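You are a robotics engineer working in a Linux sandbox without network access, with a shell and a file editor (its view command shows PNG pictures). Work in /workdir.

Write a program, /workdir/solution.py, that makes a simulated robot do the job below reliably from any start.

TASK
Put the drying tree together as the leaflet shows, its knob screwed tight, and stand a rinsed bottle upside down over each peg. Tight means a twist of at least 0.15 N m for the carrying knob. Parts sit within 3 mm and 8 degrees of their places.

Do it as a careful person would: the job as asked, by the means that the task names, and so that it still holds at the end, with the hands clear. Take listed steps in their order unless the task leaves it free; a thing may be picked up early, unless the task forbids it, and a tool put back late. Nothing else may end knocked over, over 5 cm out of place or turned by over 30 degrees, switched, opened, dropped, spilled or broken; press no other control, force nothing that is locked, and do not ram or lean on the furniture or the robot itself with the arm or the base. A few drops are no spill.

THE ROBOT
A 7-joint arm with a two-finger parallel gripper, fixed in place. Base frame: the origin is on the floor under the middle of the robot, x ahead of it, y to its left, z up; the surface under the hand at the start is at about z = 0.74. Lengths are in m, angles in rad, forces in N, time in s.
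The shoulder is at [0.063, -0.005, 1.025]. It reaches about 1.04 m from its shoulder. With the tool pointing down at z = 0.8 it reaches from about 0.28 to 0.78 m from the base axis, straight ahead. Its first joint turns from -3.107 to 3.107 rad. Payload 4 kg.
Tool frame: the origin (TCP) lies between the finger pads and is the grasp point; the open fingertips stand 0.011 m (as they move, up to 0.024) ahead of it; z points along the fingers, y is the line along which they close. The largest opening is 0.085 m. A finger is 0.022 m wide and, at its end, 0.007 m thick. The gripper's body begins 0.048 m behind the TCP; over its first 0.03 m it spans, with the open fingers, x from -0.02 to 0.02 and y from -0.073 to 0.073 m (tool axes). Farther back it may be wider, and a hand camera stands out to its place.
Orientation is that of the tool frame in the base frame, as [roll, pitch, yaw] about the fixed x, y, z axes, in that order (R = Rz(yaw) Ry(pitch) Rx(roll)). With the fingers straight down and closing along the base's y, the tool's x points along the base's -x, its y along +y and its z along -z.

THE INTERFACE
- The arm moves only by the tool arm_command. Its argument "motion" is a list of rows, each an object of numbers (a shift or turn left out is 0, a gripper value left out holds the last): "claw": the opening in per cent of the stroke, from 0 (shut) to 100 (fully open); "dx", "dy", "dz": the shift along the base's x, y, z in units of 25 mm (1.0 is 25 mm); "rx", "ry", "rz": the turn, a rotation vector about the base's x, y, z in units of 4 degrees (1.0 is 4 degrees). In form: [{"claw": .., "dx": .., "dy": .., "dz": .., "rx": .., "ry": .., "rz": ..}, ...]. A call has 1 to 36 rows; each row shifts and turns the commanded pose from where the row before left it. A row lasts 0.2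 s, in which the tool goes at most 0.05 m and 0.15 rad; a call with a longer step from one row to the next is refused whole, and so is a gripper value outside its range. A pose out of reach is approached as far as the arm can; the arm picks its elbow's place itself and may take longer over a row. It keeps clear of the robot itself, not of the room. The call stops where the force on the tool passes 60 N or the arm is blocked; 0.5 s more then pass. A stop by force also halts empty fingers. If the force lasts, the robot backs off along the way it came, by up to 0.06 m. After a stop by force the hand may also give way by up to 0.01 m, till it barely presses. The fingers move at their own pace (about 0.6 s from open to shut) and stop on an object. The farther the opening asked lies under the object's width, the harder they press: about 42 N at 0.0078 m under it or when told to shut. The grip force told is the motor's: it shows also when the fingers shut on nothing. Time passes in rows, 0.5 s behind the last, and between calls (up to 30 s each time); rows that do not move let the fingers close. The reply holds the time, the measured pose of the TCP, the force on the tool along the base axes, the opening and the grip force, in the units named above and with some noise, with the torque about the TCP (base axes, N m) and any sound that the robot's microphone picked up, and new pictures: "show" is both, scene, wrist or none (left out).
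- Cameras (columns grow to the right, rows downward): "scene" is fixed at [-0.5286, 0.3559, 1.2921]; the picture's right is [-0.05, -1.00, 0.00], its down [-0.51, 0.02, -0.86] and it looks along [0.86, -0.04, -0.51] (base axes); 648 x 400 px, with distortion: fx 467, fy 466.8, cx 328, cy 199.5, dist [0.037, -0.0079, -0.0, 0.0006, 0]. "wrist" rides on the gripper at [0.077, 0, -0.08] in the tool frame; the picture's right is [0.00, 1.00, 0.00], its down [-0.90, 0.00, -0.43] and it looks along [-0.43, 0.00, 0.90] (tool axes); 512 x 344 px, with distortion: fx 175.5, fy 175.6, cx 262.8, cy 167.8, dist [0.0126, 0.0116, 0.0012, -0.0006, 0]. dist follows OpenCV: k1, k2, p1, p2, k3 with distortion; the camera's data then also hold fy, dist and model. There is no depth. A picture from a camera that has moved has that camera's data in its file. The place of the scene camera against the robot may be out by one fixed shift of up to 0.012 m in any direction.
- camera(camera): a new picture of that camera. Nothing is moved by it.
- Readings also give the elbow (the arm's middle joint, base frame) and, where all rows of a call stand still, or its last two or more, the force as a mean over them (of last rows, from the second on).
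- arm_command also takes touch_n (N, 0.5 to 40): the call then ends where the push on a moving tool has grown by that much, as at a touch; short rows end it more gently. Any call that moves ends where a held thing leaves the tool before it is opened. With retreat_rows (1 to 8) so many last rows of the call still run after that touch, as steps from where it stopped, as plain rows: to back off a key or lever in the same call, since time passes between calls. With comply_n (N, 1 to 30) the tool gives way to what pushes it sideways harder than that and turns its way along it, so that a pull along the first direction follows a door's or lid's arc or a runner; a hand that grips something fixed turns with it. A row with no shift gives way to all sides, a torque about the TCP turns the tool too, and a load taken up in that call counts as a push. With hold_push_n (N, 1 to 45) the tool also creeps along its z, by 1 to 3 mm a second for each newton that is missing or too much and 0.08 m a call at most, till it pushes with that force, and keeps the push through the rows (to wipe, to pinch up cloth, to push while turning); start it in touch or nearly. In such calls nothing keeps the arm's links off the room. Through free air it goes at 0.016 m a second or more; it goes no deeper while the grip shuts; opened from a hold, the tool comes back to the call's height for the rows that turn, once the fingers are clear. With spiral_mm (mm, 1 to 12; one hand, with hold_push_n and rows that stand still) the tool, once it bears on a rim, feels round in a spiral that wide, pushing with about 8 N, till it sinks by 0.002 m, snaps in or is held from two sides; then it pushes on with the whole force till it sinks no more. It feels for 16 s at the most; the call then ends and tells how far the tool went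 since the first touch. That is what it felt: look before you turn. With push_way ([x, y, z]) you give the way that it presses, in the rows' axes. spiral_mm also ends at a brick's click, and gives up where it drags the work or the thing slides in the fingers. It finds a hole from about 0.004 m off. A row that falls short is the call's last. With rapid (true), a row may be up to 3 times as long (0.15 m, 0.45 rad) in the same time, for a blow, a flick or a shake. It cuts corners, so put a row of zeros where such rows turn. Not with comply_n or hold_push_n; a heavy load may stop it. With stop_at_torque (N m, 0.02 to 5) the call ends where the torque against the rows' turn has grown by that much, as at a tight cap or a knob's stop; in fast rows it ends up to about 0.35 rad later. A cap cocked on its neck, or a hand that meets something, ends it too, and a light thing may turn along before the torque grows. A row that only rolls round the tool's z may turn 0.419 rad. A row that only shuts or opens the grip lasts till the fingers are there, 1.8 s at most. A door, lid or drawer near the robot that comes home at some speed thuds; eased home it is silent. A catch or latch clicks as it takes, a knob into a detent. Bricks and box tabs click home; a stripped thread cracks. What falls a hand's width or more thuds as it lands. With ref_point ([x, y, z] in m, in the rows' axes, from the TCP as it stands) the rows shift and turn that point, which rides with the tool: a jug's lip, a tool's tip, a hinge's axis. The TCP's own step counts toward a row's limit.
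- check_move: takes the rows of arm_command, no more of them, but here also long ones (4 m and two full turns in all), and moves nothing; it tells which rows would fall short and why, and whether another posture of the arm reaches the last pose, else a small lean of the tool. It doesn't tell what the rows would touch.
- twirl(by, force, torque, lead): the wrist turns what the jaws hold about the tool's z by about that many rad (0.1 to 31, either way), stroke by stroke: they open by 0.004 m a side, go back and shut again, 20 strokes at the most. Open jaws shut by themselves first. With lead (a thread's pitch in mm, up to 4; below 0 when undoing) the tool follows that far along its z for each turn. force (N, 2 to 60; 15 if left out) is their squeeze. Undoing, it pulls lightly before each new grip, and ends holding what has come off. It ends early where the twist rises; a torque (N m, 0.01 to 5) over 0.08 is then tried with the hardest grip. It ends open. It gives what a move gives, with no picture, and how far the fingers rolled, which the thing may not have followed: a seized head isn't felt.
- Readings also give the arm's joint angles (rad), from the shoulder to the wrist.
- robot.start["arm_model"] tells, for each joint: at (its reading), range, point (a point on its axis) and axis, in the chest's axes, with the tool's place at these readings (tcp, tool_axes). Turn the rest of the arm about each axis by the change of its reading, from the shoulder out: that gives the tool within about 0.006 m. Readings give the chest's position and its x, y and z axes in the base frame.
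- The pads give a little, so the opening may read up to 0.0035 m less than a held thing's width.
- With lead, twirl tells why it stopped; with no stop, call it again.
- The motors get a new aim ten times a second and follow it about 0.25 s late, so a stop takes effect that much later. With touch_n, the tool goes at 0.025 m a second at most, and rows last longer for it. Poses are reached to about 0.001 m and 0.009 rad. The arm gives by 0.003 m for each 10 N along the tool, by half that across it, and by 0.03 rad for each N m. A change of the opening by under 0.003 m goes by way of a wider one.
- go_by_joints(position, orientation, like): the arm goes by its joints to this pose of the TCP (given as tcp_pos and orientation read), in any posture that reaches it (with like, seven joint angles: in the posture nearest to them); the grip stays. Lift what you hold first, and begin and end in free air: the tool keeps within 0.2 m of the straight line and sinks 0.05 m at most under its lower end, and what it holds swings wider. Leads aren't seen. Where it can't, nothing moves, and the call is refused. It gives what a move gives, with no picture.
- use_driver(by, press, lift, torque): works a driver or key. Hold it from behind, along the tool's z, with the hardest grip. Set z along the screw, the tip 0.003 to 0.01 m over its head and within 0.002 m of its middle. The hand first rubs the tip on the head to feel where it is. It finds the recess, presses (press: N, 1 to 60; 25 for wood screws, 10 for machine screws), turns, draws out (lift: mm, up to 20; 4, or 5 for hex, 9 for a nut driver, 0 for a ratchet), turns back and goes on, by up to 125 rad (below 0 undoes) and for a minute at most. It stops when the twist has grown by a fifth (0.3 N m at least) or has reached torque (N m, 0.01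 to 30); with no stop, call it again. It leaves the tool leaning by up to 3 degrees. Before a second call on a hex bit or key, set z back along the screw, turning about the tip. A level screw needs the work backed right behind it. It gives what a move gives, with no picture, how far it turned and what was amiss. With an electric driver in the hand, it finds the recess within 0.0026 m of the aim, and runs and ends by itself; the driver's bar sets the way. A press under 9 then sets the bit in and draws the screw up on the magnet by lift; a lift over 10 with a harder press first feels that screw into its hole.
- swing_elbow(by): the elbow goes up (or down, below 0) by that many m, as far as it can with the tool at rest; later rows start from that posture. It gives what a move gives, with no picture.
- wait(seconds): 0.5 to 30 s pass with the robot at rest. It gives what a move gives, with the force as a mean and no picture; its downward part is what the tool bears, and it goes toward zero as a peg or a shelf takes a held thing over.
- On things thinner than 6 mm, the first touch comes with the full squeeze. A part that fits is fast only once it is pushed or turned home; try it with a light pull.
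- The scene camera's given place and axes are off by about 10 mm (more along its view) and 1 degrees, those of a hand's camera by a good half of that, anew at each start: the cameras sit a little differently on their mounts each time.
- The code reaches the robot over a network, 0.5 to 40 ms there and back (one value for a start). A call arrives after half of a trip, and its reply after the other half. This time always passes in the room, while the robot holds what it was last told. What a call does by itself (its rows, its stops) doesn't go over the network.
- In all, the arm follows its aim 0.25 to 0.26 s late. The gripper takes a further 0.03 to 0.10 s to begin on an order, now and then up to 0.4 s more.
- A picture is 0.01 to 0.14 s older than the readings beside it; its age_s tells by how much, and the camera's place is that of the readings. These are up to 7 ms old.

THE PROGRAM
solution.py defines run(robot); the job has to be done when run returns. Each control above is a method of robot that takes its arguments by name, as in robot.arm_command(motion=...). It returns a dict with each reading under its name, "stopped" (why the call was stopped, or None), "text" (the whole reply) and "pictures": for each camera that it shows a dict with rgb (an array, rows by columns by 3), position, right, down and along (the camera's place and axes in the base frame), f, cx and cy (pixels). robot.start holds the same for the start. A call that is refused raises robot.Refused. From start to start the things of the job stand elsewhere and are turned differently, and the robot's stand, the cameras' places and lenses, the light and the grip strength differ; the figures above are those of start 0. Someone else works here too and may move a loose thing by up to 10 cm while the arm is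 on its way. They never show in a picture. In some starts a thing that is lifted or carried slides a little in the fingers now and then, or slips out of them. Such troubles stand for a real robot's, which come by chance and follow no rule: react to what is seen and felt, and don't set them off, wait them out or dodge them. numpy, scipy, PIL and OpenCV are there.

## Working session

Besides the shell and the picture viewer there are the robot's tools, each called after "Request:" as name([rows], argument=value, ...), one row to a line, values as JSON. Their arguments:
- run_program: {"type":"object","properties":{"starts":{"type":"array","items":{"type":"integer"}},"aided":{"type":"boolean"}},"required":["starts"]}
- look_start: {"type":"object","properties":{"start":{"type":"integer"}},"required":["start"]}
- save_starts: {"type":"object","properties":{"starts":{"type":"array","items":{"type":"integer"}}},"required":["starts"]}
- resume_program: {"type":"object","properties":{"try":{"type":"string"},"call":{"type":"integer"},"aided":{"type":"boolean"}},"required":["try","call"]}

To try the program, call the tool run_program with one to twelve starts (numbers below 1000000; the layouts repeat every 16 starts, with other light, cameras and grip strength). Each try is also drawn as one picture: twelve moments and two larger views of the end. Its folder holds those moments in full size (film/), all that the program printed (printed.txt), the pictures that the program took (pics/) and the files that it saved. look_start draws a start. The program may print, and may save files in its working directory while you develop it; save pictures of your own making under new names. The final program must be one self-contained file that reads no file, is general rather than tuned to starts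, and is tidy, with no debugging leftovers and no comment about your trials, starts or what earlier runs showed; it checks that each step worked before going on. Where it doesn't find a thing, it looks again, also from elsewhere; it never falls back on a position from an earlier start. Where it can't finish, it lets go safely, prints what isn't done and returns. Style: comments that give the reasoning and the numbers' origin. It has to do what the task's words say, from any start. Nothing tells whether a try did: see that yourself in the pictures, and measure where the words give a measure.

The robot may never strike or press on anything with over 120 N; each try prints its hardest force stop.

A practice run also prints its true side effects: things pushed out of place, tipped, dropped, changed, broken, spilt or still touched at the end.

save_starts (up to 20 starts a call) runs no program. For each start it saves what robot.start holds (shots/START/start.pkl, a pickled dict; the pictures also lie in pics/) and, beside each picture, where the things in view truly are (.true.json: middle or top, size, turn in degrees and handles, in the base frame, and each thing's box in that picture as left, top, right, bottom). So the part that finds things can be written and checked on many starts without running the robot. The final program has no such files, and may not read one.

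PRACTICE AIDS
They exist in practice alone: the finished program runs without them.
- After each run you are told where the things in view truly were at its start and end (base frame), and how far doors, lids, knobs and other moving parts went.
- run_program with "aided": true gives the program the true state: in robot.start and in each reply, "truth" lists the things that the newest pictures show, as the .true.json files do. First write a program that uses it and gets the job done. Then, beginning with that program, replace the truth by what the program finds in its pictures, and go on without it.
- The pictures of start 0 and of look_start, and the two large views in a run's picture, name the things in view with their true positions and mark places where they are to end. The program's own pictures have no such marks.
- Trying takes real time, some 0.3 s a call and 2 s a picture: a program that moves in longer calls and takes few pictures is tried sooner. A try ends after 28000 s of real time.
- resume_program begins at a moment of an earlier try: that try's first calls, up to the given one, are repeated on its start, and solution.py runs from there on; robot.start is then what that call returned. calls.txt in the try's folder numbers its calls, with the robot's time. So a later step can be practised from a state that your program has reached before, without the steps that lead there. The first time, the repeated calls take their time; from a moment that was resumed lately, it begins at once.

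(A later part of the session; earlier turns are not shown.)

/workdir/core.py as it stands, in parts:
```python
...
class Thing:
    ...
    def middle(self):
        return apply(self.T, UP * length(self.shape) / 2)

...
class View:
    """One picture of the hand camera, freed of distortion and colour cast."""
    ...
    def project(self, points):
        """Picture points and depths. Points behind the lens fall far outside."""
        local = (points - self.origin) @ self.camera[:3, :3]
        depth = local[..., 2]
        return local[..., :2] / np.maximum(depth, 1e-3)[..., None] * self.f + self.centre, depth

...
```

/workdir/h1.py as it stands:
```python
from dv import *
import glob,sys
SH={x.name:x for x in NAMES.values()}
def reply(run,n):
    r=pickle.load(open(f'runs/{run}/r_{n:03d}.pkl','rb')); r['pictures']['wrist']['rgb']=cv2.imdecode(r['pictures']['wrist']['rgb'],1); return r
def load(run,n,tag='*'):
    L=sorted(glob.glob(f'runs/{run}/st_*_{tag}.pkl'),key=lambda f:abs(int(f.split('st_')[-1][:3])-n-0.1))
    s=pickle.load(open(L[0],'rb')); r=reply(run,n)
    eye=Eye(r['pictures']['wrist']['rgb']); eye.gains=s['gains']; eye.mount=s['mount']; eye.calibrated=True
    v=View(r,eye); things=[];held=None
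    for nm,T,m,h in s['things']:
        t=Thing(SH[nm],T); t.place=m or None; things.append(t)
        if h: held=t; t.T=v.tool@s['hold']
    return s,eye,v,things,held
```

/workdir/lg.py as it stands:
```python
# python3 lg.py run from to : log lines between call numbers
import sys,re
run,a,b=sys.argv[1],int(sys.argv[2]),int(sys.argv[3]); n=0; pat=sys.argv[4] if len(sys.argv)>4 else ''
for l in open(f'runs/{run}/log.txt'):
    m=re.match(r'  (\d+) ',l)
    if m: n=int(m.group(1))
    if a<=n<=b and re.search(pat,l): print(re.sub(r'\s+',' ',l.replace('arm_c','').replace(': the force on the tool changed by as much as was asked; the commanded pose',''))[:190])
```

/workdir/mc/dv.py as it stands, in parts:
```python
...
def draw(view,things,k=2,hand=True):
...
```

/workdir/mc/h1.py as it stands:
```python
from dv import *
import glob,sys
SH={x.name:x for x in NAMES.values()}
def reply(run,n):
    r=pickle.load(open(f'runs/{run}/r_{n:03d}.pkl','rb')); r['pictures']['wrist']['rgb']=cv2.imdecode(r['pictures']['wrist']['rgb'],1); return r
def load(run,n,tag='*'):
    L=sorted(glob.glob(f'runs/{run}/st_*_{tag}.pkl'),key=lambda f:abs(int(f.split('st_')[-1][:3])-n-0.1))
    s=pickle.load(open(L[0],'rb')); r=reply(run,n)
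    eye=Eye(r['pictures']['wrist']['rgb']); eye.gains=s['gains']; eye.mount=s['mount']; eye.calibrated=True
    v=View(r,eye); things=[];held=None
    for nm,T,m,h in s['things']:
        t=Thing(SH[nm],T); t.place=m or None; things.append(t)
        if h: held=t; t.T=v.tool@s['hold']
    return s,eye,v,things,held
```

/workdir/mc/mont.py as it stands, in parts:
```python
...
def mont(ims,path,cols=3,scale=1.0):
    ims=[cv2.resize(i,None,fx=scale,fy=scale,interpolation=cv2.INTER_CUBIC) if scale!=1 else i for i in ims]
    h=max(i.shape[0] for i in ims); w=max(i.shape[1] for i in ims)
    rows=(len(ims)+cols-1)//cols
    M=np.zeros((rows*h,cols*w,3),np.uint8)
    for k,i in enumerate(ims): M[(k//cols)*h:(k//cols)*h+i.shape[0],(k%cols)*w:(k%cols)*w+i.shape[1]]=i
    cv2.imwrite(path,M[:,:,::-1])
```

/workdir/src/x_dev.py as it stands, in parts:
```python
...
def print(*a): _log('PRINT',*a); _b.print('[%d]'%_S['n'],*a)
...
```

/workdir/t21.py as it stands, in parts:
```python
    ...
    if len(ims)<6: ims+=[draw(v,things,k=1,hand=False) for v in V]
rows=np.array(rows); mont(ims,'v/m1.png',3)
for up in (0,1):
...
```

Request:
run_program(starts=[12,13,14,15,0,5,8,1,3,4,7,11], aided=true)

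```text
start 12: the program ran to its end; ended at 971 s after 208 calls; force stops 0; side effects: none; picture: runs/015_start12/film.png
truly, at the start (base frame, m): drip dish middle [0.382, 0.29, 0.821], turned -45.0 degrees; large peg star middle [0.257, 0.674, 0.771], turned -51.0 degrees; spacer sleeve middle [0.594, 0.15, 0.775], turned 141.0 degrees; small peg star middle [0.406, 0.576, 0.771], turned 126.0 degrees; rinsed bottle middle [0.097, 0.526, 0.764], turned -54.0 degrees; rinsed bottle middle [0.132, 0.478, 0.764], turned -54.0 degrees; rinsed bottle middle [0.168, 0.429, 0.764], turned -54.0 degrees; rinsed bottle middle [0.203, 0.381, 0.764], turned -54.0 degrees; rinsed bottle middle [0.476, 0.114, 0.764], turned -49.0 degrees; rinsed bottle middle [0.515, 0.069, 0.764], turned -49.0 degrees; rinsed bottle middle [0.555, 0.024, 0.764], turned -49.0 degrees; rinsed bottle middle [0.594, -0.022, 0.764], turned -49.0 degrees; carrying knob middle [0.356, 0.11, 0.774], turned 151.0 degrees; bottle tray middle [0.15, 0.454, 0.747], turned -54.0 degrees
truly, at the end (base frame, m): drip dish middle [0.382, 0.29, 0.821], turned -45.0 degrees; large peg star middle [0.381, 0.29, 0.793], turned -46.0 degrees; spacer sleeve middle [0.582, 0.239, 0.754], turned 49.0 degrees; small peg star middle [0.406, 0.576, 0.771], turned 126.0 degrees; rinsed bottle middle [0.097, 0.526, 0.764], turned -54.0 degrees; rinsed bottle middle [0.132, 0.478, 0.764], turned -54.0 degrees; rinsed bottle middle [0.168, 0.429, 0.764], turned -54.0 degrees; rinsed bottle middle [0.203, 0.381, 0.764], turned -54.0 degrees; rinsed bottle middle [0.473, 0.111, 0.764], turned -47.0 degrees; rinsed bottle middle [0.515, 0.069, 0.764], turned -49.0 degrees; rinsed bottle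 middle [0.555, 0.024, 0.764], turned -49.0 degrees; rinsed bottle middle [0.594, -0.022, 0.764], turned -49.0 degrees; carrying knob middle [0.356, 0.11, 0.774], turned 151.0 degrees; bottle tray middle [0.15, 0.454, 0.747], turned -54.0 degrees
[66] Trouble: the spacer sleeve slipped out of the fingers
[85] Trouble: the spacer sleeve is no longer where it was
[119] Trouble: the spacer sleeve is no longer where it was
[171] Trouble: no spacer sleeve that can be gripped was found
[205] Trouble: no spacer sleeve that can be gripped was found
[205] Trouble: no spacer sleeve that can be gripped was found
[205] Trouble: no spacer sleeve that can be gripped was found
[205] Trouble: no spacer sleeve that can be gripped was found
[205] Trouble: no spacer sleeve that can be gripped was found
[205] Trouble: no spacer sleeve that can be gripped was found
real 1337s, sim 971s, 208 calls
[208] Not done: 1 x small peg star not in place; 8 x bottle not in place; 1 x carrying knob not in place; 1 x spacer sleeve not in place; knob not tight

start 13: the program ran to its end; ended at 583 s after 253 calls; force stops 0; side effects: none; picture: runs/015_start13/film.png
truly, at the start (base frame, m): drip dish middle [0.398, -0.033, 0.821], turned -90.0 degrees; large peg star middle [0.583, 0.294, 0.771], turned -46.0 degrees; spacer sleeve middle [0.504, -0.185, 0.775], turned -172.0 degrees; small peg star middle [0.611, 0.038, 0.771], turned 13.0 degrees; rinsed bottle middle [0.347, 0.383, 0.764], turned -90.0 degrees; rinsed bottle middle [0.348, 0.323, 0.764], turned -90.0 degrees; rinsed bottle middle [0.348, 0.263, 0.764], turned -90.0 degrees; rinsed bottle middle [0.349, 0.203, 0.764], turned -90.0 degrees; rinsed bottle middle [0.368, -0.21, 0.764], turned -90.0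 degrees; rinsed bottle middle [0.368, -0.27, 0.764], turned -90.0 degrees; rinsed bottle middle [0.368, -0.33, 0.764], turned -90.0 degrees; rinsed bottle middle [0.368, -0.39, 0.764], turned -90.0 degrees; carrying knob middle [0.488, -0.36, 0.774], turned 62.0 degrees; bottle tray middle [0.348, 0.293, 0.747], turned -90.0 degrees
truly, at the end (base frame, m): drip dish middle [0.399, -0.033, 0.821], turned -90.0 degrees; large peg star middle [0.399, -0.033, 0.793], turned -93.0 degrees; spacer sleeve middle [0.399, -0.034, 0.827], turned 178.0 degrees; small peg star middle [0.399, -0.034, 0.893], turned -3.0 degrees; rinsed bottle middle [0.347, 0.383, 0.764], turned -90.0 degrees; rinsed bottle middle [0.348, 0.323, 0.764], turned -90.0 degrees; rinsed bottle middle [0.348, 0.263, 0.764], turned -90.0 degrees; rinsed bottle middle [0.349, 0.203, 0.764], turned -90.0 degrees; rinsed bottle middle [0.369, -0.21, 0.764], turned -90.0 degrees; rinsed bottle middle [0.368, -0.27, 0.764], turned -90.0 degrees; rinsed bottle middle [0.368, -0.33, 0.764], turned -90.0 degrees; rinsed bottle middle [0.368, -0.39, 0.764], turned -90.0 degrees; carrying knob middle [0.468, -0.311, 0.753], turned 23.0 degrees; bottle tray middle [0.348, 0.293, 0.747], turned -90.0 degrees
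[119] Trouble: the carrying knob slipped out of the fingers
[138] Trouble: the hand touched something on its way to the carrying knob
[151] Trouble: the hand touched something on its way to the carrying knob
[165] Trouble: the hand touched something on its way to the carrying knob
[179] Trouble: the hand touched something on its way to the carrying knob
[193] Trouble: the hand touched something on its way to the carrying knob
[209] Trouble: the hand touched something on its way to the carrying knob
[222] Trouble: the hand touched something on its way to the carrying knob
[235] Trouble: the hand touched something on its way to the carrying knob
[249] Trouble: the hand touched something on its way to the carrying knob
real 678s, sim 583s, 253 calls
[253] Not done: 8 x bottle not in place; 1 x carrying knob not in place; knob not tight

start 14: the program ran to its end; ended at 1321 s after 531 calls; force stops 0; side effects: none; picture: runs/015_start14/film.png
truly, at the start (base frame, m): drip dish middle [0.344, 0.436, 0.821], turned -42.0 degrees; large peg star middle [0.213, 0.833, 0.771], turned 85.0 degrees; spacer sleeve middle [0.642, 0.255, 0.775], turned 78.0 degrees; small peg star middle [0.457, 0.69, 0.771], turned 176.0 degrees; rinsed bottle middle [0.018, 0.72, 0.764], turned -52.0 degrees; rinsed bottle middle [0.055, 0.673, 0.764], turned -52.0 degrees; rinsed bottle middle [0.092, 0.626, 0.764], turned -52.0 degrees; rinsed bottle middle [0.129, 0.579, 0.764], turned -52.0 degrees; rinsed bottle middle [0.473, 0.267, 0.764], turned -50.0 degrees; rinsed bottle middle [0.511, 0.221, 0.764], turned -50.0 degrees; rinsed bottle middle [0.55, 0.175, 0.764], turned -50.0 degrees; rinsed bottle middle [0.588, 0.13, 0.764], turned -50.0 degrees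; carrying knob middle [0.579, 0.335, 0.774], turned 26.0 degrees; bottle tray middle [0.073, 0.65, 0.747], turned -52.0 degrees
truly, at the end (base frame, m): drip dish middle [0.344, 0.436, 0.821], turned -42.0 degrees; large peg star middle [0.344, 0.436, 0.793], turned 139.0 degrees; spacer sleeve middle [0.344, 0.436, 0.827], turned 139.0 degrees; small peg star middle [0.344, 0.436, 0.893], turned 138.0 degrees; rinsed bottle middle [0.337, 0.523, 0.825], turned -126.0 degrees; rinsed bottle middle [0.351, 0.349, 0.825], turned 34.0 degrees; rinsed bottle middle [0.259, 0.429, 0.825], turned -125.0 degrees; rinsed bottle middle [0.429, 0.442, 0.825], turned 44.0 degrees; rinsed bottle middle [0.374, 0.467, 0.925], turned 56.0 degrees; rinsed bottle middle [0.31, 0.464, 0.925], turned -120.0 degrees; rinsed bottle middle [0.375, 0.408, 0.925], turned 7.0 degrees; rinsed bottle middle [0.314, 0.404, 0.925], turned 12.0 degrees; carrying knob middle [0.344, 0.436, 0.921], turned 1.0 degrees
[44] Trouble: the large peg star slipped out of the fingers
[118] Trouble: the small peg star slipped out of the fingers
real 1596s, sim 1321s, 531 calls
[531] The tree and all its bottles are up.

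start 15: the program ran to its end; ended at 1570 s after 599 calls; force stops 0; side effects: none; picture: runs/015_start15/film.png
truly, at the start (base frame, m): drip dish middle [0.403, -0.131, 0.821], turned -86.0 degrees; large peg star middle [0.624, 0.261, 0.771], turned -76.0 degrees; spacer sleeve middle [0.488, -0.352, 0.775], turned 72.0 degrees; small peg star middle [0.625, 0.065, 0.771], turned -180.0 degrees; rinsed bottle middle [0.422, 0.249, 0.764], turned -88.0 degrees; rinsed bottle middle [0.424, 0.189, 0.764], turned -88.0 degrees; rinsed bottle middle [0.426, 0.129, 0.764], turned -88.0 degrees; rinsed bottle middle [0.428, 0.069, 0.764], turned -88.0 degrees; rinsed bottle middle [0.368, -0.31, 0.764], turned -90.0 degrees; rinsed bottle middle [0.368, -0.37, 0.764], turned -90.0 degrees; rinsed bottle middle [0.368, -0.43, 0.764], turned -90.0 degrees; rinsed bottle middle [0.368, -0.49, 0.764], turned -90.0 degrees; carrying knob middle [0.323, -0.593, 0.774], turned 170.0 degrees; bottle tray middle [0.368, -0.4, 0.747], turned -90.0 degrees; drying tree leaflet middle [0.641, -0.405, 0.873], turned -90.0 degrees
truly, at the end (base frame, m): drip dish middle [0.42, -0.107, 0.821], turned -85.0 degrees; large peg star middle [0.42, -0.106, 0.793], turned -84.0 degrees; spacer sleeve middle [0.42, -0.106, 0.827], turned -173.0 degrees; small peg star middle [0.42, -0.107, 0.893], turned -173.0 degrees; rinsed bottle middle [0.367, -0.173, 0.825], turned -24.0 degrees; rinsed bottle middle [0.464, -0.102, 0.925], turned 173.0 degrees; rinsed bottle middle [0.416, -0.062, 0.925], turned -159.0 degrees; rinsed bottle middle [0.428, -0.152, 0.925], turned -16.0 degrees; rinsed bottle middle [0.378, -0.112, 0.925], turned -30.0 degrees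; rinsed bottle middle [0.475, -0.04, 0.825], turned -156.0 degrees; rinsed bottle middle [0.487, -0.162, 0.825], turned -18.0 degrees; rinsed bottle middle [0.353, -0.052, 0.825], turned -173.0 degrees; carrying knob middle [0.42, -0.107, 0.921], turned -162.0 degrees; bottle tray middle [0.368, -0.4, 0.747], turned -90.0 degrees; drying tree leaflet middle [0.641, -0.405, 0.873], turned -90.0 degrees
[67] Trouble: the spacer sleeve slipped out of the fingers
[271] Trouble: the bottle slipped out of the fingers
[525] Trouble: the bottle has moved
[533] Trouble: no bottle that can be gripped was found
[541] Trouble: no bottle that can be gripped was found
[549] Trouble: no bottle that can be gripped was found
[557] Trouble: no bottle that can be gripped was found
[565] Trouble: no bottle that can be gripped was found
[573] Trouble: no bottle that can be gripped was found
[580] Trouble: no bottle that can be gripped was found
[588] Trouble: no bottle that can be gripped was found
[596] Trouble: no bottle that can be gripped was found
real 1765s, sim 1570s, 599 calls
[599] Not done: 1 x bottle not in place

start 0: the program ran to its end; ended at 656 s after 265 calls; force stops 0; side effects: none; picture: runs/015_start0/film.png
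truly, at the start (base frame, m): drip dish middle [0.311, 0.361, 0.821], turned -45.0 degrees; large peg star middle [0.203, 0.646, 0.771], turned -65.0 degrees; spacer sleeve middle [0.593, 0.169, 0.775], turned 123.0 degrees; small peg star middle [0.437, 0.526, 0.771], turned -61.0 degrees; rinsed bottle middle [-0.031, 0.601, 0.764], turned -46.0 degrees; rinsed bottle middle [0.011, 0.558, 0.764], turned -46.0 degrees; rinsed bottle middle [0.052, 0.515, 0.764], turned -46.0 degrees; rinsed bottle middle [0.094, 0.472, 0.764], turned -46.0 degrees; rinsed bottle middle [0.408, 0.157, 0.764], turned -36.0 degrees; rinsed bottle middle [0.457, 0.122, 0.764], turned -36.0 degrees; rinsed bottle middle [0.505, 0.086, 0.764], turned -36.0 degrees; rinsed bottle middle [0.553, 0.05, 0.764], turned -36.0 degrees; carrying knob middle [0.527, 0.267, 0.774], turned -148.0 degrees; drying tree leaflet middle [0.669, 0.308, 0.873], turned -45.0 degrees; bottle tray middle [0.481, 0.104, 0.747], turned -36.0 degrees
truly, at the end (base frame, m): drip dish middle [0.311, 0.361, 0.821], turned -45.0 degrees; large peg star middle [0.311, 0.361, 0.793], turned -45.0 degrees; spacer sleeve middle [0.311, 0.361, 0.827], turned 136.0 degrees; small peg star middle [0.311, 0.36, 0.893], turned -45.0 degrees; rinsed bottle middle [-0.031, 0.601, 0.764], turned -46.0 degrees; rinsed bottle middle [0.011, 0.558, 0.764], turned -46.0 degrees; rinsed bottle middle [0.052, 0.515, 0.764], turned -46.0 degrees; rinsed bottle middle [0.094, 0.472, 0.764], turned -46.0 degrees; rinsed bottle middle [0.408, 0.156, 0.764], turned -36.0 degrees; rinsed bottle middle [0.457, 0.12, 0.764], turned -36.0 degrees; rinsed bottle middle [0.505, 0.085, 0.764], turned -36.0 degrees; rinsed bottle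 middle [0.553, 0.05, 0.764], turned -36.0 degrees; carrying knob middle [0.35, 0.574, 0.753], turned -177.0 degrees; drying tree leaflet middle [0.669, 0.308, 0.873], turned -45.0 degrees; bottle tray middle [0.481, 0.103, 0.747], turned -36.0 degrees
[110] Trouble: the carrying knob slipped out of the fingers
[131] Trouble: the hand touched something on its way to the carrying knob
[144] Trouble: the hand touched something on its way to the carrying knob
[157] Trouble: the hand touched something on its way to the carrying knob
[170] Trouble: the hand touched something on its way to the carrying knob
[184] Trouble: the hand touched something on its way to the carrying knob
[198] Trouble: the hand touched something on its way to the carrying knob
[211] Trouble: the hand touched something on its way to the carrying knob
[226] Trouble: the hand touched something on its way to the carrying knob
[262] Trouble: the carrying knob slipped out of the fingers
real 747s, sim 656s, 265 calls
[265] Not done: 8 x bottle not in place; 1 x carrying knob not in place; knob not tight

start 5: the program ran to its end; ended at 1108 s after 454 calls; force stops 0; side effects: none; picture: runs/015_start5/film.png
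truly, at the start (base frame, m): drip dish middle [0.416, -0.015, 0.821], turned -92.0 degrees; large peg star middle [0.586, 0.366, 0.771], turned -93.0 degrees; spacer sleeve middle [0.605, -0.012, 0.775], turned -25.0 degrees; small peg star middle [0.652, 0.191, 0.771], turned 86.0 degrees; rinsed bottle middle [0.385, 0.401, 0.764], turned -100.0 degrees; rinsed bottle middle [0.375, 0.341, 0.764], turned -100.0 degrees; rinsed bottle middle [0.365, 0.282, 0.764], turned -100.0 degrees; rinsed bottle middle [0.355, 0.223, 0.764], turned -100.0 degrees; rinsed bottle middle [0.386, -0.19, 0.764], turned -88.0 degrees; rinsed bottle middle [0.389, -0.25, 0.764], turned -88.0 degrees; rinsed bottle middle [0.391, -0.31, 0.764], turned -88.0 degrees; rinsed bottle middle [0.393, -0.37, 0.764], turned -88.0 degrees; carrying knob middle [0.505, -0.25, 0.774], turned -80.0 degrees; bottle tray middle [0.37, 0.312, 0.747], turned -100.0 degrees; strainer cup middle [0.345, 0.605, 0.771], turned -90.0 degrees; tap spigot middle [0.41, 0.605, 0.774], turned -90.0 degrees
truly, at the end (base frame, m): drip dish middle [0.416, -0.015, 0.821], turned -92.0 degrees; large peg star middle [0.417, -0.015, 0.793], turned -92.0 degrees; spacer sleeve middle [0.417, -0.016, 0.827], turned -2.0 degrees; small peg star middle [0.416, -0.016, 0.893], turned 87.0 degrees; rinsed bottle middle [0.355, -0.074, 0.825], turned 4.0 degrees; rinsed bottle middle [0.358, 0.045, 0.825], turned -158.0 degrees; rinsed bottle middle [0.461, -0.016, 0.925], turned 180.0 degrees; rinsed bottle middle [0.414, -0.06, 0.925], turned -17.0 degrees; rinsed bottle middle [0.418, 0.029, 0.925], turned -160.0 degrees; rinsed bottle middle [0.372, -0.014, 0.925], turned -49.0 degrees; rinsed bottle middle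 [0.474, -0.077, 0.825], turned -28.0 degrees; rinsed bottle middle [0.479, 0.042, 0.825], turned -161.0 degrees; carrying knob middle [0.416, -0.015, 0.921], turned 102.0 degrees; bottle tray middle [0.369, 0.312, 0.747], turned -100.0 degrees; strainer cup middle [0.345, 0.605, 0.771], turned -90.0 degrees; tap spigot middle [0.41, 0.605, 0.774], turned -90.0 degrees
[113] Trouble: the carrying knob slipped out of the fingers
real 1384s, sim 1108s, 454 calls
[454] The tree and all its bottles are up.

start 8: the program ran to its end; ended at 1189 s after 464 calls; force stops 0; side effects: none; picture: runs/015_start8/film.png
truly, at the start (base frame, m): drip dish middle [0.317, 0.395, 0.821], turned -44.0 degrees; large peg star middle [0.189, 0.76, 0.771], turned -44.0 degrees; spacer sleeve middle [0.489, 0.332, 0.775], turned 81.0 degrees; small peg star middle [0.335, 0.661, 0.771], turned -19.0 degrees; rinsed bottle middle [0.041, 0.633, 0.764], turned -49.0 degrees; rinsed bottle middle [0.08, 0.587, 0.764], turned -49.0 degrees; rinsed bottle middle [0.119, 0.542, 0.764], turned -49.0 degrees; rinsed bottle middle [0.158, 0.496, 0.764], turned -49.0 degrees; rinsed bottle middle [0.408, 0.235, 0.764], turned -45.0 degrees; rinsed bottle middle [0.451, 0.192, 0.764], turned -45.0 degrees; rinsed bottle middle [0.493, 0.15, 0.764], turned -45.0 degrees; rinsed bottle middle [0.536, 0.108, 0.764], turned -45.0 degrees; carrying knob middle [0.4, 0.526, 0.774], turned 133.0 degrees; bottle tray middle [0.472, 0.171, 0.747], turned -45.0 degrees; drying tree leaflet middle [0.703, 0.342, 0.873], turned -44.0 degrees; bottle tray middle [0.099, 0.565, 0.747], turned -49.0 degrees
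truly, at the end (base frame, m): drip dish middle [0.317, 0.395, 0.821], turned -44.0 degrees; large peg star middle [0.316, 0.395, 0.793], turned -44.0 degrees; spacer sleeve middle [0.317, 0.395, 0.827], turned -41.0 degrees; small peg star middle [0.317, 0.396, 0.893], turned -44.0 degrees; rinsed bottle middle [0.317, 0.311, 0.825], turned 11.0 degrees; rinsed bottle middle [0.316, 0.48, 0.825], turned -125.0 degrees; rinsed bottle middle [0.23, 0.394, 0.825], turned -121.0 degrees; rinsed bottle middle [0.346, 0.367, 0.925], turned 20.0 degrees; rinsed bottle middle [0.286, 0.426, 0.925], turned -130.0 degrees; rinsed bottle middle [0.287, 0.363, 0.925], turned 0.0 degrees; rinsed bottle middle [0.347, 0.429, 0.925], turned -5.0 degrees; carrying knob middle [0.317, 0.395, 0.921], turned 87.0 degrees; bottle tray middle [0.472, 0.171, 0.747], turned -45.0 degrees
[64] Trouble: the spacer sleeve slipped out of the fingers
[130] Trouble: the fingers did not close on the small peg star
[431] Trouble: the bottle is no longer where it was
real 1365s, sim 1189s, 464 calls
[464] The tree and all its bottles are up.

start 1: the program ran to its end; ended at 1057 s after 437 calls; force stops 0; side effects: none; picture: runs/015_start1/film.png
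truly, at the start (base frame, m): drip dish middle [0.443, 0.279, 0.821], turned -51.0 degrees; large peg star middle [0.283, 0.683, 0.771], turned -132.0 degrees; spacer sleeve middle [0.67, 0.18, 0.775], turned 142.0 degrees; small peg star middle [0.429, 0.576, 0.771], turned -131.0 degrees; rinsed bottle middle [0.128, 0.565, 0.764], turned -44.0 degrees; rinsed bottle middle [0.171, 0.524, 0.764], turned -44.0 degrees; rinsed bottle middle [0.215, 0.483, 0.764], turned -44.0 degrees; rinsed bottle middle [0.258, 0.441, 0.764], turned -44.0 degrees; rinsed bottle middle [0.55, 0.101, 0.764], turned -44.0 degrees; rinsed bottle middle [0.593, 0.059, 0.764], turned -44.0 degrees; rinsed bottle middle [0.636, 0.017, 0.764], turned -44.0 degrees; rinsed bottle middle [0.679, -0.025, 0.764], turned -44.0 degrees; carrying knob middle [0.756, 0.052, 0.774], turned 53.0 degrees; bottle tray middle [0.193, 0.503, 0.747], turned -44.0 degrees
truly, at the end (base frame, m): drip dish middle [0.443, 0.279, 0.821], turned -51.0 degrees; large peg star middle [0.443, 0.279, 0.793], turned -142.0 degrees; spacer sleeve middle [0.443, 0.279, 0.827], turned 129.0 degrees; small peg star middle [0.444, 0.279, 0.893], turned -142.0 degrees; rinsed bottle middle [0.454, 0.363, 0.825], turned -124.0 degrees; rinsed bottle middle [0.408, 0.252, 0.925], turned -94.0 degrees; rinsed bottle middle [0.415, 0.313, 0.925], turned -119.0 degrees; rinsed bottle middle [0.47, 0.244, 0.925], turned 23.0 degrees; rinsed bottle middle [0.479, 0.305, 0.925], turned -24.0 degrees; rinsed bottle middle [0.434, 0.195, 0.825], turned 17.0 degrees; rinsed bottle middle [0.359, 0.289, 0.825], turned -113.0 degrees; carrying knob middle [0.443, 0.279, 0.921], turned 33.0 degrees; bottle tray middle [0.192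, 0.504, 0.747], turned -43.0 degrees
[75] Trouble: the spacer sleeve could not be lined up
[75] Trouble: no free pose within reach
[75] Trouble: no free pose within reach
[84] Trouble: the spacer sleeve is no longer where it was
real 1300s, sim 1057s, 437 calls
[437] The tree and all its bottles are up.

start 3: the program ran to its end; ended at 1155 s after 466 calls; force stops 0; side effects: none; picture: runs/015_start3/film.png
truly, at the start (base frame, m): drip dish middle [0.302, 0.338, 0.821], turned -44.0 degrees; large peg star middle [0.225, 0.753, 0.771], turned 129.0 degrees; spacer sleeve middle [0.475, 0.295, 0.775], turned -66.0 degrees; small peg star middle [0.377, 0.608, 0.771], turned -82.0 degrees; rinsed bottle middle [0.042, 0.59, 0.764], turned -46.0 degrees; rinsed bottle middle [0.084, 0.547, 0.764], turned -46.0 degrees; rinsed bottle middle [0.125, 0.503, 0.764], turned -46.0 degrees; rinsed bottle middle [0.167, 0.46, 0.764], turned -46.0 degrees; rinsed bottle middle [0.434, 0.193, 0.764], turned -47.0 degrees; rinsed bottle middle [0.474, 0.149, 0.764], turned -47.0 degrees; rinsed bottle middle [0.515, 0.105, 0.764], turned -47.0 degrees; rinsed bottle middle [0.556, 0.061, 0.764], turned -47.0 degrees; carrying knob middle [0.425, 0.48, 0.774], turned -155.0 degrees; bottle tray middle [0.495, 0.127, 0.747], turned -47.0 degrees; bottle tray middle [0.104, 0.525, 0.747], turned -46.0 degrees; drying tree leaflet middle [0.659, 0.308, 0.873], turned -45.0 degrees
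truly, at the end (base frame, m): drip dish middle [0.302, 0.338, 0.821], turned -44.0 degrees; large peg star middle [0.302, 0.338, 0.793], turned 45.0 degrees; spacer sleeve middle [0.302, 0.338, 0.827], turned -44.0 degrees; small peg star middle [0.302, 0.338, 0.893], turned -44.0 degrees; rinsed bottle middle [0.302, 0.253, 0.825], turned 23.0 degrees; rinsed bottle middle [0.303, 0.424, 0.825], turned -120.0 degrees; rinsed bottle middle [0.215, 0.339, 0.825], turned -140.0 degrees; rinsed bottle middle [0.271, 0.307, 0.925], turned 13.0 degrees; rinsed bottle middle [0.272, 0.368, 0.925], turned -141.0 degrees; rinsed bottle middle [0.334, 0.308, 0.925], turned 8.0 degrees; rinsed bottle middle [0.332, 0.369, 0.925], turned 60.0 degrees; rinsed bottle middle [0.388, 0.339, 0.825], turned 39.0 degrees; carrying knob middle [0.302, 0.338, 0.921], turned 144.0 degrees; bottle tray middle [0.494, 0.128, 0.747], turned -47.0 degrees; drying tree leaflet middle [0.659, 0.308, 0.873], turned -45.0 degrees
[405] Trouble: the bottle is no longer where it was
real 1361s, sim 1154s, 466 calls
[466] The tree and all its bottles are up.

start 4: the program ran to its end; ended at 968 s after 402 calls; force stops 0; side effects: none; picture: runs/015_start4/film.png
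truly, at the start (base frame, m): drip dish middle [0.4, 0.373, 0.821], turned -45.0 degrees; large peg star middle [0.289, 0.784, 0.771], turned -26.0 degrees; spacer sleeve middle [0.54, 0.507, 0.775], turned 125.0 degrees; small peg star middle [0.485, 0.629, 0.771], turned -2.0 degrees; rinsed bottle middle [0.114, 0.638, 0.764], turned -55.0 degrees; rinsed bottle middle [0.148, 0.589, 0.764], turned -55.0 degrees; rinsed bottle middle [0.183, 0.539, 0.764], turned -55.0 degrees; rinsed bottle middle [0.217, 0.49, 0.764], turned -55.0 degrees; rinsed bottle middle [0.528, 0.254, 0.764], turned -49.0 degrees; rinsed bottle middle [0.567, 0.208, 0.764], turned -49.0 degrees; rinsed bottle middle [0.607, 0.163, 0.764], turned -49.0 degrees; rinsed bottle middle [0.646, 0.117, 0.764], turned -49.0 degrees; carrying knob middle [0.744, 0.1, 0.774], turned -139.0 degrees; bottle tray middle [0.166, 0.564, 0.747], turned -55.0 degrees
truly, at the end (base frame, m): drip dish middle [0.372, 0.383, 0.821], turned -46.0 degrees; large peg star middle [0.372, 0.382, 0.793], turned 45.0 degrees; spacer sleeve middle [0.372, 0.383, 0.827], turned 134.0 degrees; small peg star middle [0.373, 0.383, 0.893], turned -45.0 degrees; rinsed bottle middle [0.373, 0.299, 0.825], turned 13.0 degrees; rinsed bottle middle [0.373, 0.468, 0.825], turned -128.0 degrees; rinsed bottle middle [0.405, 0.414, 0.925], turned -69.0 degrees; rinsed bottle middle [0.404, 0.351, 0.925], turned 8.0 degrees; rinsed bottle middle [0.342, 0.414, 0.925], turned -112.0 degrees; rinsed bottle middle [0.343, 0.353, 0.925], turned -4.0 degrees; rinsed bottle middle [0.286, 0.383, 0.825], turned -105.0 degrees; carrying knob middle [0.372, 0.383, 0.921], turned -88.0 degrees; bottle tray middle [0.166, 0.562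, 0.747], turned -55.0 degrees
real 1219s, sim 968s, 402 calls
[402] The tree and all its bottles are up.

start 7: the program ran to its end; ended at 4219 s after 1398 calls; force stops 0; side effects: none; picture: runs/015_start7/film.png
truly, at the start (base frame, m): drip dish middle [0.453, 0.361, 0.821], turned -45.0 degrees; large peg star middle [0.283, 0.715, 0.771], turned -144.0 degrees; spacer sleeve middle [0.726, -0.032, 0.775], turned -101.0 degrees; small peg star middle [0.477, 0.59, 0.771], turned 22.0 degrees; rinsed bottle middle [0.109, 0.611, 0.764], turned -46.0 degrees; rinsed bottle middle [0.151, 0.568, 0.764], turned -46.0 degrees; rinsed bottle middle [0.192, 0.524, 0.764], turned -46.0 degrees; rinsed bottle middle [0.234, 0.481, 0.764], turned -46.0 degrees; rinsed bottle middle [0.522, 0.187, 0.764], turned -47.0 degrees; rinsed bottle middle [0.563, 0.143, 0.764], turned -47.0 degrees; rinsed bottle middle [0.603, 0.099, 0.764], turned -47.0 degrees; rinsed bottle middle [0.644, 0.055, 0.764], turned -47.0 degrees; carrying knob middle [0.7, 0.189, 0.774], turned -1.0 degrees; bottle tray middle [0.172, 0.546, 0.747], turned -46.0 degrees; strainer cup middle [-0.042, 0.742, 0.771], turned -45.0 degrees; tap spigot middle [0.004, 0.788, 0.774], turned -45.0 degrees
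truly, at the end (base frame, m): drip dish middle [0.452, 0.361, 0.821], turned -45.0 degrees; large peg star middle [0.453, 0.361, 0.793], turned -135.0 degrees; spacer sleeve middle [0.453, 0.361, 0.827], turned -45.0 degrees; small peg star middle [0.453, 0.361, 0.893], turned 45.0 degrees; rinsed bottle middle [0.367, 0.361, 0.825], turned -138.0 degrees; rinsed bottle middle [0.453, 0.275, 0.825], turned 0.0 degrees; rinsed bottle middle [0.422, 0.329, 0.925], turned -105.0 degrees; rinsed bottle middle [0.346, 0.575, 0.759], turned 2.0 degrees; rinsed bottle middle [0.422, 0.392, 0.925], turned -107.0 degrees; rinsed bottle middle [0.486, 0.329, 0.925], turned 21.0 degrees; rinsed bottle middle [0.455, 0.447, 0.825], turned -121.0 degrees; carrying knob middle [0.452, 0.361, 0.921], turned -33.0 degrees; bottle tray middle [0.171, 0.546, 0.747], turned -46.0 degrees; strainer cup middle [-0.042, 0.742, 0.771], turned -45.0 degrees
[360] Trouble: the bottle cannot be brought to its place
[415] Trouble: the bottle cannot be brought to its place
[466] Trouble: the bottle cannot be brought to its place
[517] Trouble: the bottle cannot be brought to its place
[568] Trouble: the bottle cannot be brought to its place
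[619] Trouble: the bottle cannot be brought to its place
[674] Trouble: the bottle cannot be brought to its place
[727] Trouble: the bottle cannot be brought to its place
[781] Trouble: the bottle cannot be brought to its place
[834] Trouble: the bottle cannot be brought to its place
[936] Trouble: the bottle cannot be brought to its place
[986] Trouble: the bottle cannot be brought to its place
[1037] Trouble: the bottle cannot be brought to its place
[1089] Trouble: the bottle cannot be brought to its place
[1141] Trouble: the bottle cannot be brought to its place
[1194] Trouble: the bottle cannot be brought to its place
[1247] Trouble: the bottle cannot be brought to its place
[1299] Trouble: the bottle cannot be brought to its place
[1349] Trouble: the bottle cannot be brought to its place
[1395] Trouble: the bottle cannot be brought to its place
real 4841s, sim 4219s, 1398 calls
[1398] Not done: 1 x bottle not in place

start 11: the program ran to its end; ended at 1091 s after 432 calls; force stops 0; side effects: none; picture: runs/015_start11/film.png
truly, at the start (base frame, m): drip dish middle [0.431, 0.361, 0.821], turned -44.0 degrees; large peg star middle [0.326, 0.759, 0.771], turned 163.0 degrees; spacer sleeve middle [0.584, 0.443, 0.775], turned 26.0 degrees; small peg star middle [0.502, 0.604, 0.771], turned -127.0 degrees; rinsed bottle middle [0.124, 0.631, 0.764], turned -36.0 degrees; rinsed bottle middle [0.173, 0.596, 0.764], turned -36.0 degrees; rinsed bottle middle [0.222, 0.561, 0.764], turned -36.0 degrees; rinsed bottle middle [0.27, 0.526, 0.764], turned -36.0 degrees; rinsed bottle middle [0.545, 0.155, 0.764], turned -44.0 degrees; rinsed bottle middle [0.588, 0.114, 0.764], turned -44.0 degrees; rinsed bottle middle [0.631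, 0.072, 0.764], turned -44.0 degrees; rinsed bottle middle [0.674, 0.03, 0.764], turned -44.0 degrees; carrying knob middle [0.708, 0.162, 0.774], turned 43.0 degrees; bottle tray middle [0.197, 0.578, 0.747], turned -36.0 degrees
truly, at the end (base frame, m): drip dish middle [0.431, 0.361, 0.821], turned -44.0 degrees; large peg star middle [0.431, 0.361, 0.793], turned 45.0 degrees; spacer sleeve middle [0.431, 0.361, 0.827], turned 47.0 degrees; small peg star middle [0.431, 0.361, 0.893], turned -135.0 degrees; rinsed bottle middle [0.344, 0.36, 0.825], turned -99.0 degrees; rinsed bottle middle [0.431, 0.275, 0.825], turned 21.0 degrees; rinsed bottle middle [0.431, 0.447, 0.825], turned -105.0 degrees; rinsed bottle middle [0.462, 0.331, 0.925], turned 23.0 degrees; rinsed bottle middle [0.399, 0.391, 0.925], turned -87.0 degrees; rinsed bottle middle [0.463, 0.392, 0.925], turned -24.0 degrees; rinsed bottle middle [0.4, 0.331, 0.925], turned 13.0 degrees; rinsed bottle middle [0.516, 0.362, 0.825], turned 29.0 degrees; carrying knob middle [0.431, 0.361, 0.921], turned 11.0 degrees; bottle tray middle [0.197, 0.578, 0.747], turned -36.0 degrees
real 1345s, sim 1091s, 432 calls
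[432] The tree and all its bottles are up.
```

```bash
cd /workdir && python3 lg.py 015_start7 150 365 'TAKE|SHIFT|SET D|PRINT|PUT|FINISH|BIAS|REFUS' | head -50; echo; python3 lg.py 014_start7 150 450 'PUT'; echo;  python3 lg.py 015_start1 52 100 | cut -c1-180
```

```text
BIASED [-2.7 -0.9 0. ] 
PUT at [-63.5 59.9 7.5] slant 80 camz -0.98 
TAKE bottle [643.7 54.6 764.4] lean 90 real 785s 
PUT at [ 60.8 -60.8 7.5] slant 80 camz -0.99 
TAKE bottle [149.6 567.6 763.3] lean 90 real 834s 
PUT at [-60.8 -60.8 7.5] slant 70 camz -0.94 
TAKE bottle [603.2 98.9 764.3] lean 90 real 893s 
PUT at [60.8 60.8 7.5] slant 70 camz -0.94 
FINISH 
FINISH 
TAKE bottle [365.6 359.6 824.3] lean 0 real 1017s 
PUT at [-60.8 60.8 7.5] slant 10 camz -0.18 
TAKE bottle [191.5 524.9 763.1] lean 90 real 1092s 
PUT at [-44. 0. 7.5] slant 70 camz -0.94 
SHIFT bottle 
TAKE bottle [521.4 186.6 763.8] lean 90 real 1264s 
SET DOWN 1 
SHIFT bottle 
TAKE bottle [233. 481.3 763.6] lean 90 real 1380s 
SET DOWN 1 
SHIFT bottle 
TAKE bottle [344.3 576.4 758.7] lean 90 real 1443s 
SET DOWN 1 
PRINT Trouble: the bottle cannot be brought to its place 
SHIFT bottle 
TAKE bottle [562.3 142.9 764.3] lean 90 real 1498s 

PUT at [ 0. 0. 154.] slant 90 camz -1.00 
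PUT at [-60.8 60.8 7.5] slant 80 camz -0.99 
PUT at [ 60.8 -60.8 7.5] slant 80 camz -0.99 
PUT at [-60.8 -60.8 7.5] slant 70 camz -0.94 
PUT at [60.8 60.8 7.5] slant 70 camz -0.94 
PUT at [44. 0. 7.5] slant 62 camz -0.88 
PUT at [-44. 0. 7.5] slant 80 camz -0.98 
PUT at [ -0. -44. 7.5] slant 70 camz -0.94 
PUT at [ -0. -44. 7.5] slant 70 camz -0.94 
PUT at [ 0. 44. 7.5] slant 62 camz -0.88 

 52 133s claw47 d [0. 0. 0.] z235.1 F [-0.05, -0.12, -0.03] w39.9 
 53 136s go_by d [239.2 -14.2 -83.8] q [0.29, 0.92, 0.01, 0.92, -0.01, 1.31, -0.8] z151.3 F [0.8, -0.5, 0.1] w39.9 
 54 137s pic d [-0.3 0.3 0. ] z151.3 F [-0.15, 0.25, -0.11] w39.9 
 TRACK spacer [ 0.2 -0. 0. ] lean 0.1/0 yaw 38.0 56/1.00 
 SETTLE spacer [ 0.2 -0. -0. ] lean 0.0/0 yaw 38.0 56/1.00 
 56 138s d [0.3 0.9 0.3] res [ 0.6 0.6 0.3 0. 0.1 -0.2] z151.6 F [0.6, 0.2, 1.0] w39.9 
 57 142s touch d [ -0.9 -1.2 -81.1] res [-0.3 -0.6 -0.8 0. 0.1 -0.3] z70.5 F [-0.1, -0.7, 0.6] w39.9 
 58 142s claw0 d [ 0.3 1.1 -0.1] z70.4 F [0.0, -0.05, 0.2] w27.5 
 59 143s pic d [ 0. -0.1 0. ] z70.4 F [-0.12, 0.2, 0.11] w27.5 
 60 145s d [-0.1 -0.1 82.7] res [-0.1 -0.1 1.5 -0.1 0. -0. ] z153.1 F [-0.2, -0.9, 0.8] w27.5 
 SEEMING [-0.6 -0. 0.1 -0.1 0.1 -0.3] 0.92 
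PUT at [ 0. 0. 52.] slant 0 camz 0.00 
 61 148s go_by d [-227.1 99.4 114.6] q [0.64, 0.42, 0.02, 1.44, -0.0, 1.27, -1.37] z267.7 F [0.3, -0.3, -0.1] w27.5 
 62 148s pic d [ 0.1 -0.1 -0.3] z267.4 F [0.18, 0.04, -0.21] w27.5 
 HELD spacer [-0.1 0.8 -0.2] lean 0.1/0 yaw -0.3 62/0.74 cl 0.54/0.92 change [-0.6 0.2 0.2 -0.1 -0. -0.3] 
 TREE drip d [ 0.1 -0. -0. ] lean 0.0/0 yaw -0.7 163/1.00 large [-0.5 -0.1 0. ] lean 0.2/0 yaw 0.4 240/1.00 
 63 151s touch d [ -1. -1.5 -26.1] res [-1.2 -0.7 -1.3 -0. 0. -0.2] z241.3 F [-0.3, 0.6, -0.2] w27.5 
 64 152s pic d [0.1 0.1 0.5] z241.8 F [-0.34, 0.06, -0.02] w27.5 
 HELD spacer [ 4.2 -6.8 18.6] lean 1.0/0 yaw 3.4 68/0.60 cl 0.70/0.92 change [ 9.1 2.2 -18.4 -1. 0.5 -3.2] SLID 
 TREE drip d [ 0.1 0.2 -0. ] lean 0.0/0 yaw -0.7 167/1.00 large [-0.6 0.2 0.1] lean 0.3/0 yaw 0.4 245/0.99 
 65 154s touch d [ -0.9 4.8 -10.6] res [ 2.9 -3.1 7. -0.3 0.4 0.9] z231.2 F [1.3, 0.2, 0.6] w27.5 stopped in row 2 now lies on the ro stopped in row 2:the force on the tool changed
 66 155s claw0 d [-0.4 0. -0.1] z231.1 F [1.14, -0.94, 0.29] w27.5 
 67 156s pic d [-0.1 0. 0.1] z231.2 F [1.29, -1.18, 0.23] w27.5 
 HELD spacer [ 4.1 -6.6 18. ] lean 0.4/1 yaw 2.7 65/0.40 cl 0.45/0.92 change [-0.8 -0.1 -0. 0.2 -0.3 0.5] 
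 TREE drip d [-0.1 -0.2 -0. ] lean 0.0/0 yaw -0.7 174/1.00 large [-0.6 -0.3 0.1] lean 0.3/0 yaw 0.4 278/1.00 
 68 158s touch d [ 0.2 0.7 -1.2] res [ 2.4 -1.7 5.8 -0. 0.4 0.5] z230.0 F [0.1, -0.3, 0.4] w27.5 stopped in row 1 now lies on the ro stopped in row 1:the force on the tool changed 
 69 159s claw0 d [-0.1 0.1 0.2] z230.2 F [0.05, -0.14, -0.36] w27.5 
 70 159s pic d [0.1 0. 0. ] z230.2 F [0.2, -0.19, -0.31] w27.5 
 HELD spacer [ 3.7 -7.1 18.5] lean 0.4/1 yaw 3.2 67/0.42 cl 0.47/0.92 change [ 0.8 -0.1 -0.5 0. 0.4 -0.6] 
 TREE drip d [ 0.1 -0.2 -0. ] lean 0.0/0 yaw -0.7 174/1.00 large [-0.5 -0.3 0.1] lean 0.2/0 yaw 0.4 283/0.99 
 71 162s touch d [-1.3 -0.9 -3.7] res [ 1.2 -2.7 2.8 -0.7 -0.1 0.4] z226.5 F [2.1, -2.3, -0.5] w27.5 stopped in row 1 now lies on the ro stopped in row 1:the force on the tool chan
 72 162s claw0 d [0.1 0.1 0.1] z226.6 F [1.23, -2.55, -0.53] w27.5 
 73 163s pic d [0. 0. 0.] z226.6 F [1.13, -2.48, -0.72] w27.5 
 HELD spacer [ 9.4 -15.3 30.8] lean 6.0/2 yaw 0.1 70/0.51 cl 0.59/0.92 change [ 6.1 1.5 -12.1 -0.3 -6.5 3.7] SLID 
 TREE drip d [-0.1 -0. -0. ] lean 0.0/0 yaw -0.7 175/1.00 large [-0.7 -0. 0.1] lean 0.3/0 yaw 0.4 262/1.00 
 74 165s touch d [-2.3 3.1 -2.5] res [ 6.3 -7.8 14.3 2.6 3. -1.9] z224.1 F [0.1, 0.7, 0.9] w27.5 stopped in row 2 now lies on the ro stopped in row 2:the force on the tool changed 
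 75 167s d [ 0.1 0.2 42.8] res [ 0.1 0.2 -0.8 0.3 0.2 0. ] z266.9 F [0.4, 0.2, -0.2] w27.5 
PRINT Trouble: the spacer sleeve could not be lined up 
PUT at [ 0. 0. 52.] slant 6 camz 0.11 
PRINT Trouble: no free pose within reach 
PUT at [ 0. 0. 52.] slant 6 camz 0.11 
PRINT Trouble: no free pose within reach 
SET DOWN 0 
 76 170s go_by d [ 217.8 -94.2 -149.5] q [0.35, 0.85, 0.02, 1.18, 0.06, 1.03, -0.89] z117.4 F [0.2, 0.7, -0.9] w27.5 
 77 172s touch d [ 1. 0.4 -45.5] res [ 0.7 0.1 29.1 -0.1 -0. -0.1] z71.9 F [0.3, 0.1, 0.9] w27.5 stopped in row 3 now lies on the ro stopped in row 3:the force on the tool changed 
 78 173s claw0 d [0. 0.1 0. ] z71.9 F [0.06, 0.05, 0.4] w27.5 
 79 174s claw47 d [ 0. 0. -0.1] z71.8 F [-0.16, 0.12, 0.11] w40.5 
 80 175s d [-1. 0.7 45.9] res [-1. 0.7 0.3 -0.1 -0.1 -0. ] z117.7 F [-0.2, 0.9, 0.1] w40.5 
TAKE spacer sleeve [671.1 180.6 809. ] lean 0 real 339s 
 81 179s claw47 d [ 0.3 -0.5 -0.3] z117.4 F [-0.02, -0.04, -0.06] w40.5 
 82 180s go_by d [-16.5 -5.9 59.4] q [0.36, 0.75, 0.03, 1.17, 0.06, 1.14, -0.9] z176.8 F [0.2, 0.0, 0.5] w40.5 
 83 183s go_by d [32.1 -6.7 8.7] q [0.28, 0.89, -0.0, 0.85, 0.0, 1.4, -0.18] z185.5 F [-0.7, 0.5, -0.3] w40.5 
 84 184s pic d [-0.1 0.4 -0.3] z185.2 F [0.23, -0.17, 0.22] w40.5 
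 TRACK spacer [ 5.1 -7.4 34. ] lean 0.1/0 yaw 0.0 56/0.09 
PRINT Trouble: the spacer sleeve is no longer where it was 
RECOVER [671.1 180.6 809. ] 
 85 188s go_by d [-91.7 60.2 95. ] q [0.45, 0.66, 0.04, 1.0, -0.03, 1.48, -1.42] z280.2 F [-0.3, 0.1, -0.4] w40.5 
 86 189s pic d [ 0. -0.2 -0.3] z279.9 F [-0.13, 0.08, 0.13] w40.5 
 87 192s go_by d [ 120.8 -190.6 -0.4] q [0.07, 0.91, -0.01, 0.52, 0.01, 1.72, -0.69] z279.5 F [0.6, -0.1, -0.5] w40.5 
 88 193s pic d [-0.1 0.3 0.3] z279.8 F [0.26, 0.09, 0.09] w40.5 
 89 196s go_by d [-52.9 96.5 8.5] q [0.2, 0.65, -0.01, 1.0, -0.06, 1.37, -0.09] z288.3 F [0.1, 0.1, -0.2] w40.5 
 90 198s go_by d [-95.4 65.7 -7.7] q [0.32, 0.4, -0.04, 1.47, -0.11, 1.04, 0.48] z280.6 F [0.3, -0.4, 0.2] w40.5 
 91 199s pic d [ 0.2 -0.1 -0.4] z280.2 F [-0.1, 0.0, 0.05] w40.5 
SEARCH missing [] 
TAKE spacer sleeve [666.2 187.8 775. ] lean 0 real 375s 
 92 205s claw47 d [0. 0. 0.] z280.2 F [-0.5, -0.08, 0.07] w40.5 
 93 210s go_by d [ 94.7 -31.1 -67.4] q [0.28, 0.81, -0.04, 0.93, 0.03, 1.4, 2.05] z212.8 F [-0.4, 0.6, -0.2] w40.5 
 94 211s go_by d [ 18.9 6.6 -61.8] q [0.28, 0.91, -0.04, 0.93, 0.04, 1.31, 2.04] z151.0 F [0.3, -0.6, 0.7] w40.5 
 95 212s pic d [ 0.1 -0.1 0.2] z151.2 F [-0.06, 0.01, -0.05] w40.5 
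 TRACK spacer [-0.1 -0.1 0.1] lean 0.0/0 yaw 39.0 56/1.00 
 SETTLE spacer [-0.1 -0.1 0. ] lean 0.0/0 yaw 39.0 56/1.00 
 97 213s d [0. 0. 0.] res [-0.1 -0.1 -0.1 0.1 0.1 0.1] z151.2 F [-0.5, 0.2, -0.4] w40.5 
 98 217s touch d [ -1.2 -0.4 -80.5] res [-1.3 -0.5 -0.6 -0.1 -0. -0.2] z70.7 F [0.2, -0.2, 0.7] w40.5 
 99 218s claw0 d [0.1 0. 0.2] z70.9 F [0.45, -0.24, 0.1] w27.6 
 100 218s pic d [0. 0. 0.] z70.9 F [0.43, 0.14, 0.2] w27.6 
```

```bash
cd /workdir && python3 - <<'E'
from h1 import *
run='015_start1'; ims=[]
s,eye,v,things,held=load(run,62,'held')
for n,m in ((59,None),(62,None),(64,None),(64,67)):
    v=View(reply(run,n),eye); held.T=v.tool@(s['seeming'] if not m else load(run,m,'held')[0]['seeming'])
    q=v.project(held.middle())[0]; im=draw(v,[held],k=4,hand=True); ims.append(cv2.getRectSubPix(im,(480,480),tuple(map(float,q*4))))
mont(ims,'v/m1.png',4)
E
grep -h "HELD" runs/01[245]*/log.txt | awk '{for(i=1;i<=NF;i++) if($i=="cl"){split($(i+1),a,"/"); print $2, a[1]}}' | python3 -c "
import sys,numpy as np,collections
d=collections.defaultdict(list)
for l in sys.stdin: a,b=l.split(); d[a].append(float(b))
for k,v in d.items(): print(k,len(v),np.percentile(v,[0,2,10,25,50]).round(2))"; grep "SLID" runs/01[245]*/log.txt | cut -c1-170
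```

```text
large 111 [0.46 0.52 0.59 0.63 0.67]
spacer 116 [0.45 0.51 0.68 0.78 0.85]
small 108 [0.6  0.63 0.66 0.71 0.75]
carryi 132 [0.67 0.68 0.77 0.82 0.91]
bottle 809 [0.54 0.67 0.78 0.85 0.89]
runs/012_start21/log.txt:  HELD carryi [-3.3  0.8 -4.7] lean 5.4/0 53/0.92 cl 0.86/0.89 change [-0.   0.3  4.  -0.1  5.5  0. ] SLID
runs/012_start6/log.txt:  HELD bottle [-0.6  0.8  0.1] lean 6.4/177 33/0.79 cl 0.96/0.90 change [-2.4  0.4  7.6 -0.1 -6.4  0.1] SLID
runs/014_start0/log.txt:  HELD bottle [-0.1 -0.1  0.8] lean 0.4/179 79/0.91 cl 0.92/0.94 change [-0.6  0.2 -4.5  0.  -0.4 -0. ] SLID
runs/014_start10/log.txt:  HELD large  [ 0.6 -0.3 -0. ] lean 1.8/1 yaw -0.2 442/0.69 cl 0.62/0.70 change [-0.8 -0.5  1.8  1.6  0.1 -0.3] SLID
runs/014_start2/log.txt:  HELD large  [ 0.  -0.3  0.2] lean 0.6/1 yaw -0.1 545/0.63 cl 0.56/0.71 change [ 0.2 -0.2 -1.7 -0.4  0.6 -0.1] SLID
runs/014_start5/log.txt:  HELD large  [-1.1  0.  -1.8] lean 3.1/3 yaw 0.1 629/0.75 cl 0.56/0.55 change [ 1.9  1.   3.3  0.1 -3.2  2.8] SLID
runs/014_start6/log.txt:  HELD bottle [ 1.1 -0.1  0.1] lean 7.6/173 182/0.98 cl 0.93/0.93 change [ 1.2  0.2  6.5 -0.1 -7.7 -0.1] SLID
runs/014_start6/log.txt:  HELD bottle [-0.3 -0.  -0.3] lean 7.0/173 179/0.92 cl 0.89/0.87 change [ 0.5  0.2  6.9 -0.2 -7.  -0. ] SLID
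runs/014_start8/log.txt:  HELD carryi [-1.1  0.5 -0.6] lean 0.3/0 58/1.00 cl 0.95/0.95 change [-0.2 -0.1  6.9  0.1 -0.3 -0. ] SLID
runs/015_start0/log.txt:  HELD large  [ 0.  -0.5  0.1] lean 4.1/4 yaw 0.2 643/0.91 cl 0.77/0.72 change [ 0.8  0.9  3.2 -0.1 -4.   1.8] SLID
runs/015_start1/log.txt:  HELD spacer [ 4.2 -6.8 18.6] lean 1.0/0 yaw 3.4 68/0.60 cl 0.70/0.92 change [  9.1   2.2 -18.4  -1.    0.5  -3.2] SLID
runs/015_start1/log.txt:  HELD spacer [  9.4 -15.3  30.8] lean 6.0/2 yaw 0.1 70/0.51 cl 0.59/0.92 change [  6.1   1.5 -12.1  -0.3  -6.5   3.7] SLID
runs/015_start14/log.txt:  HELD spacer [ 1.2 -4.   0.1] lean 12.3/1 yaw -0.9 6/1.00 cl 0.93/0.86 change [-11.    0.8  -1.   -0.2 -12.2  -0.1] SLID
runs/015_start14/log.txt:  HELD bottle [-0.3 -0.6 -1.5] lean 5.7/177 43/0.98 cl 0.88/0.91 change [-0.9  0.2  5.5 -0.1 -5.9 -0. ] SLID
runs/015_start5/log.txt:  HELD bottle [ 0.6  1.4 -0.3] lean 8.0/172 113/0.92 cl 0.87/0.91 change [-7.9  0.1 10.9 -0.  -7.8 -0.2] SLID
```

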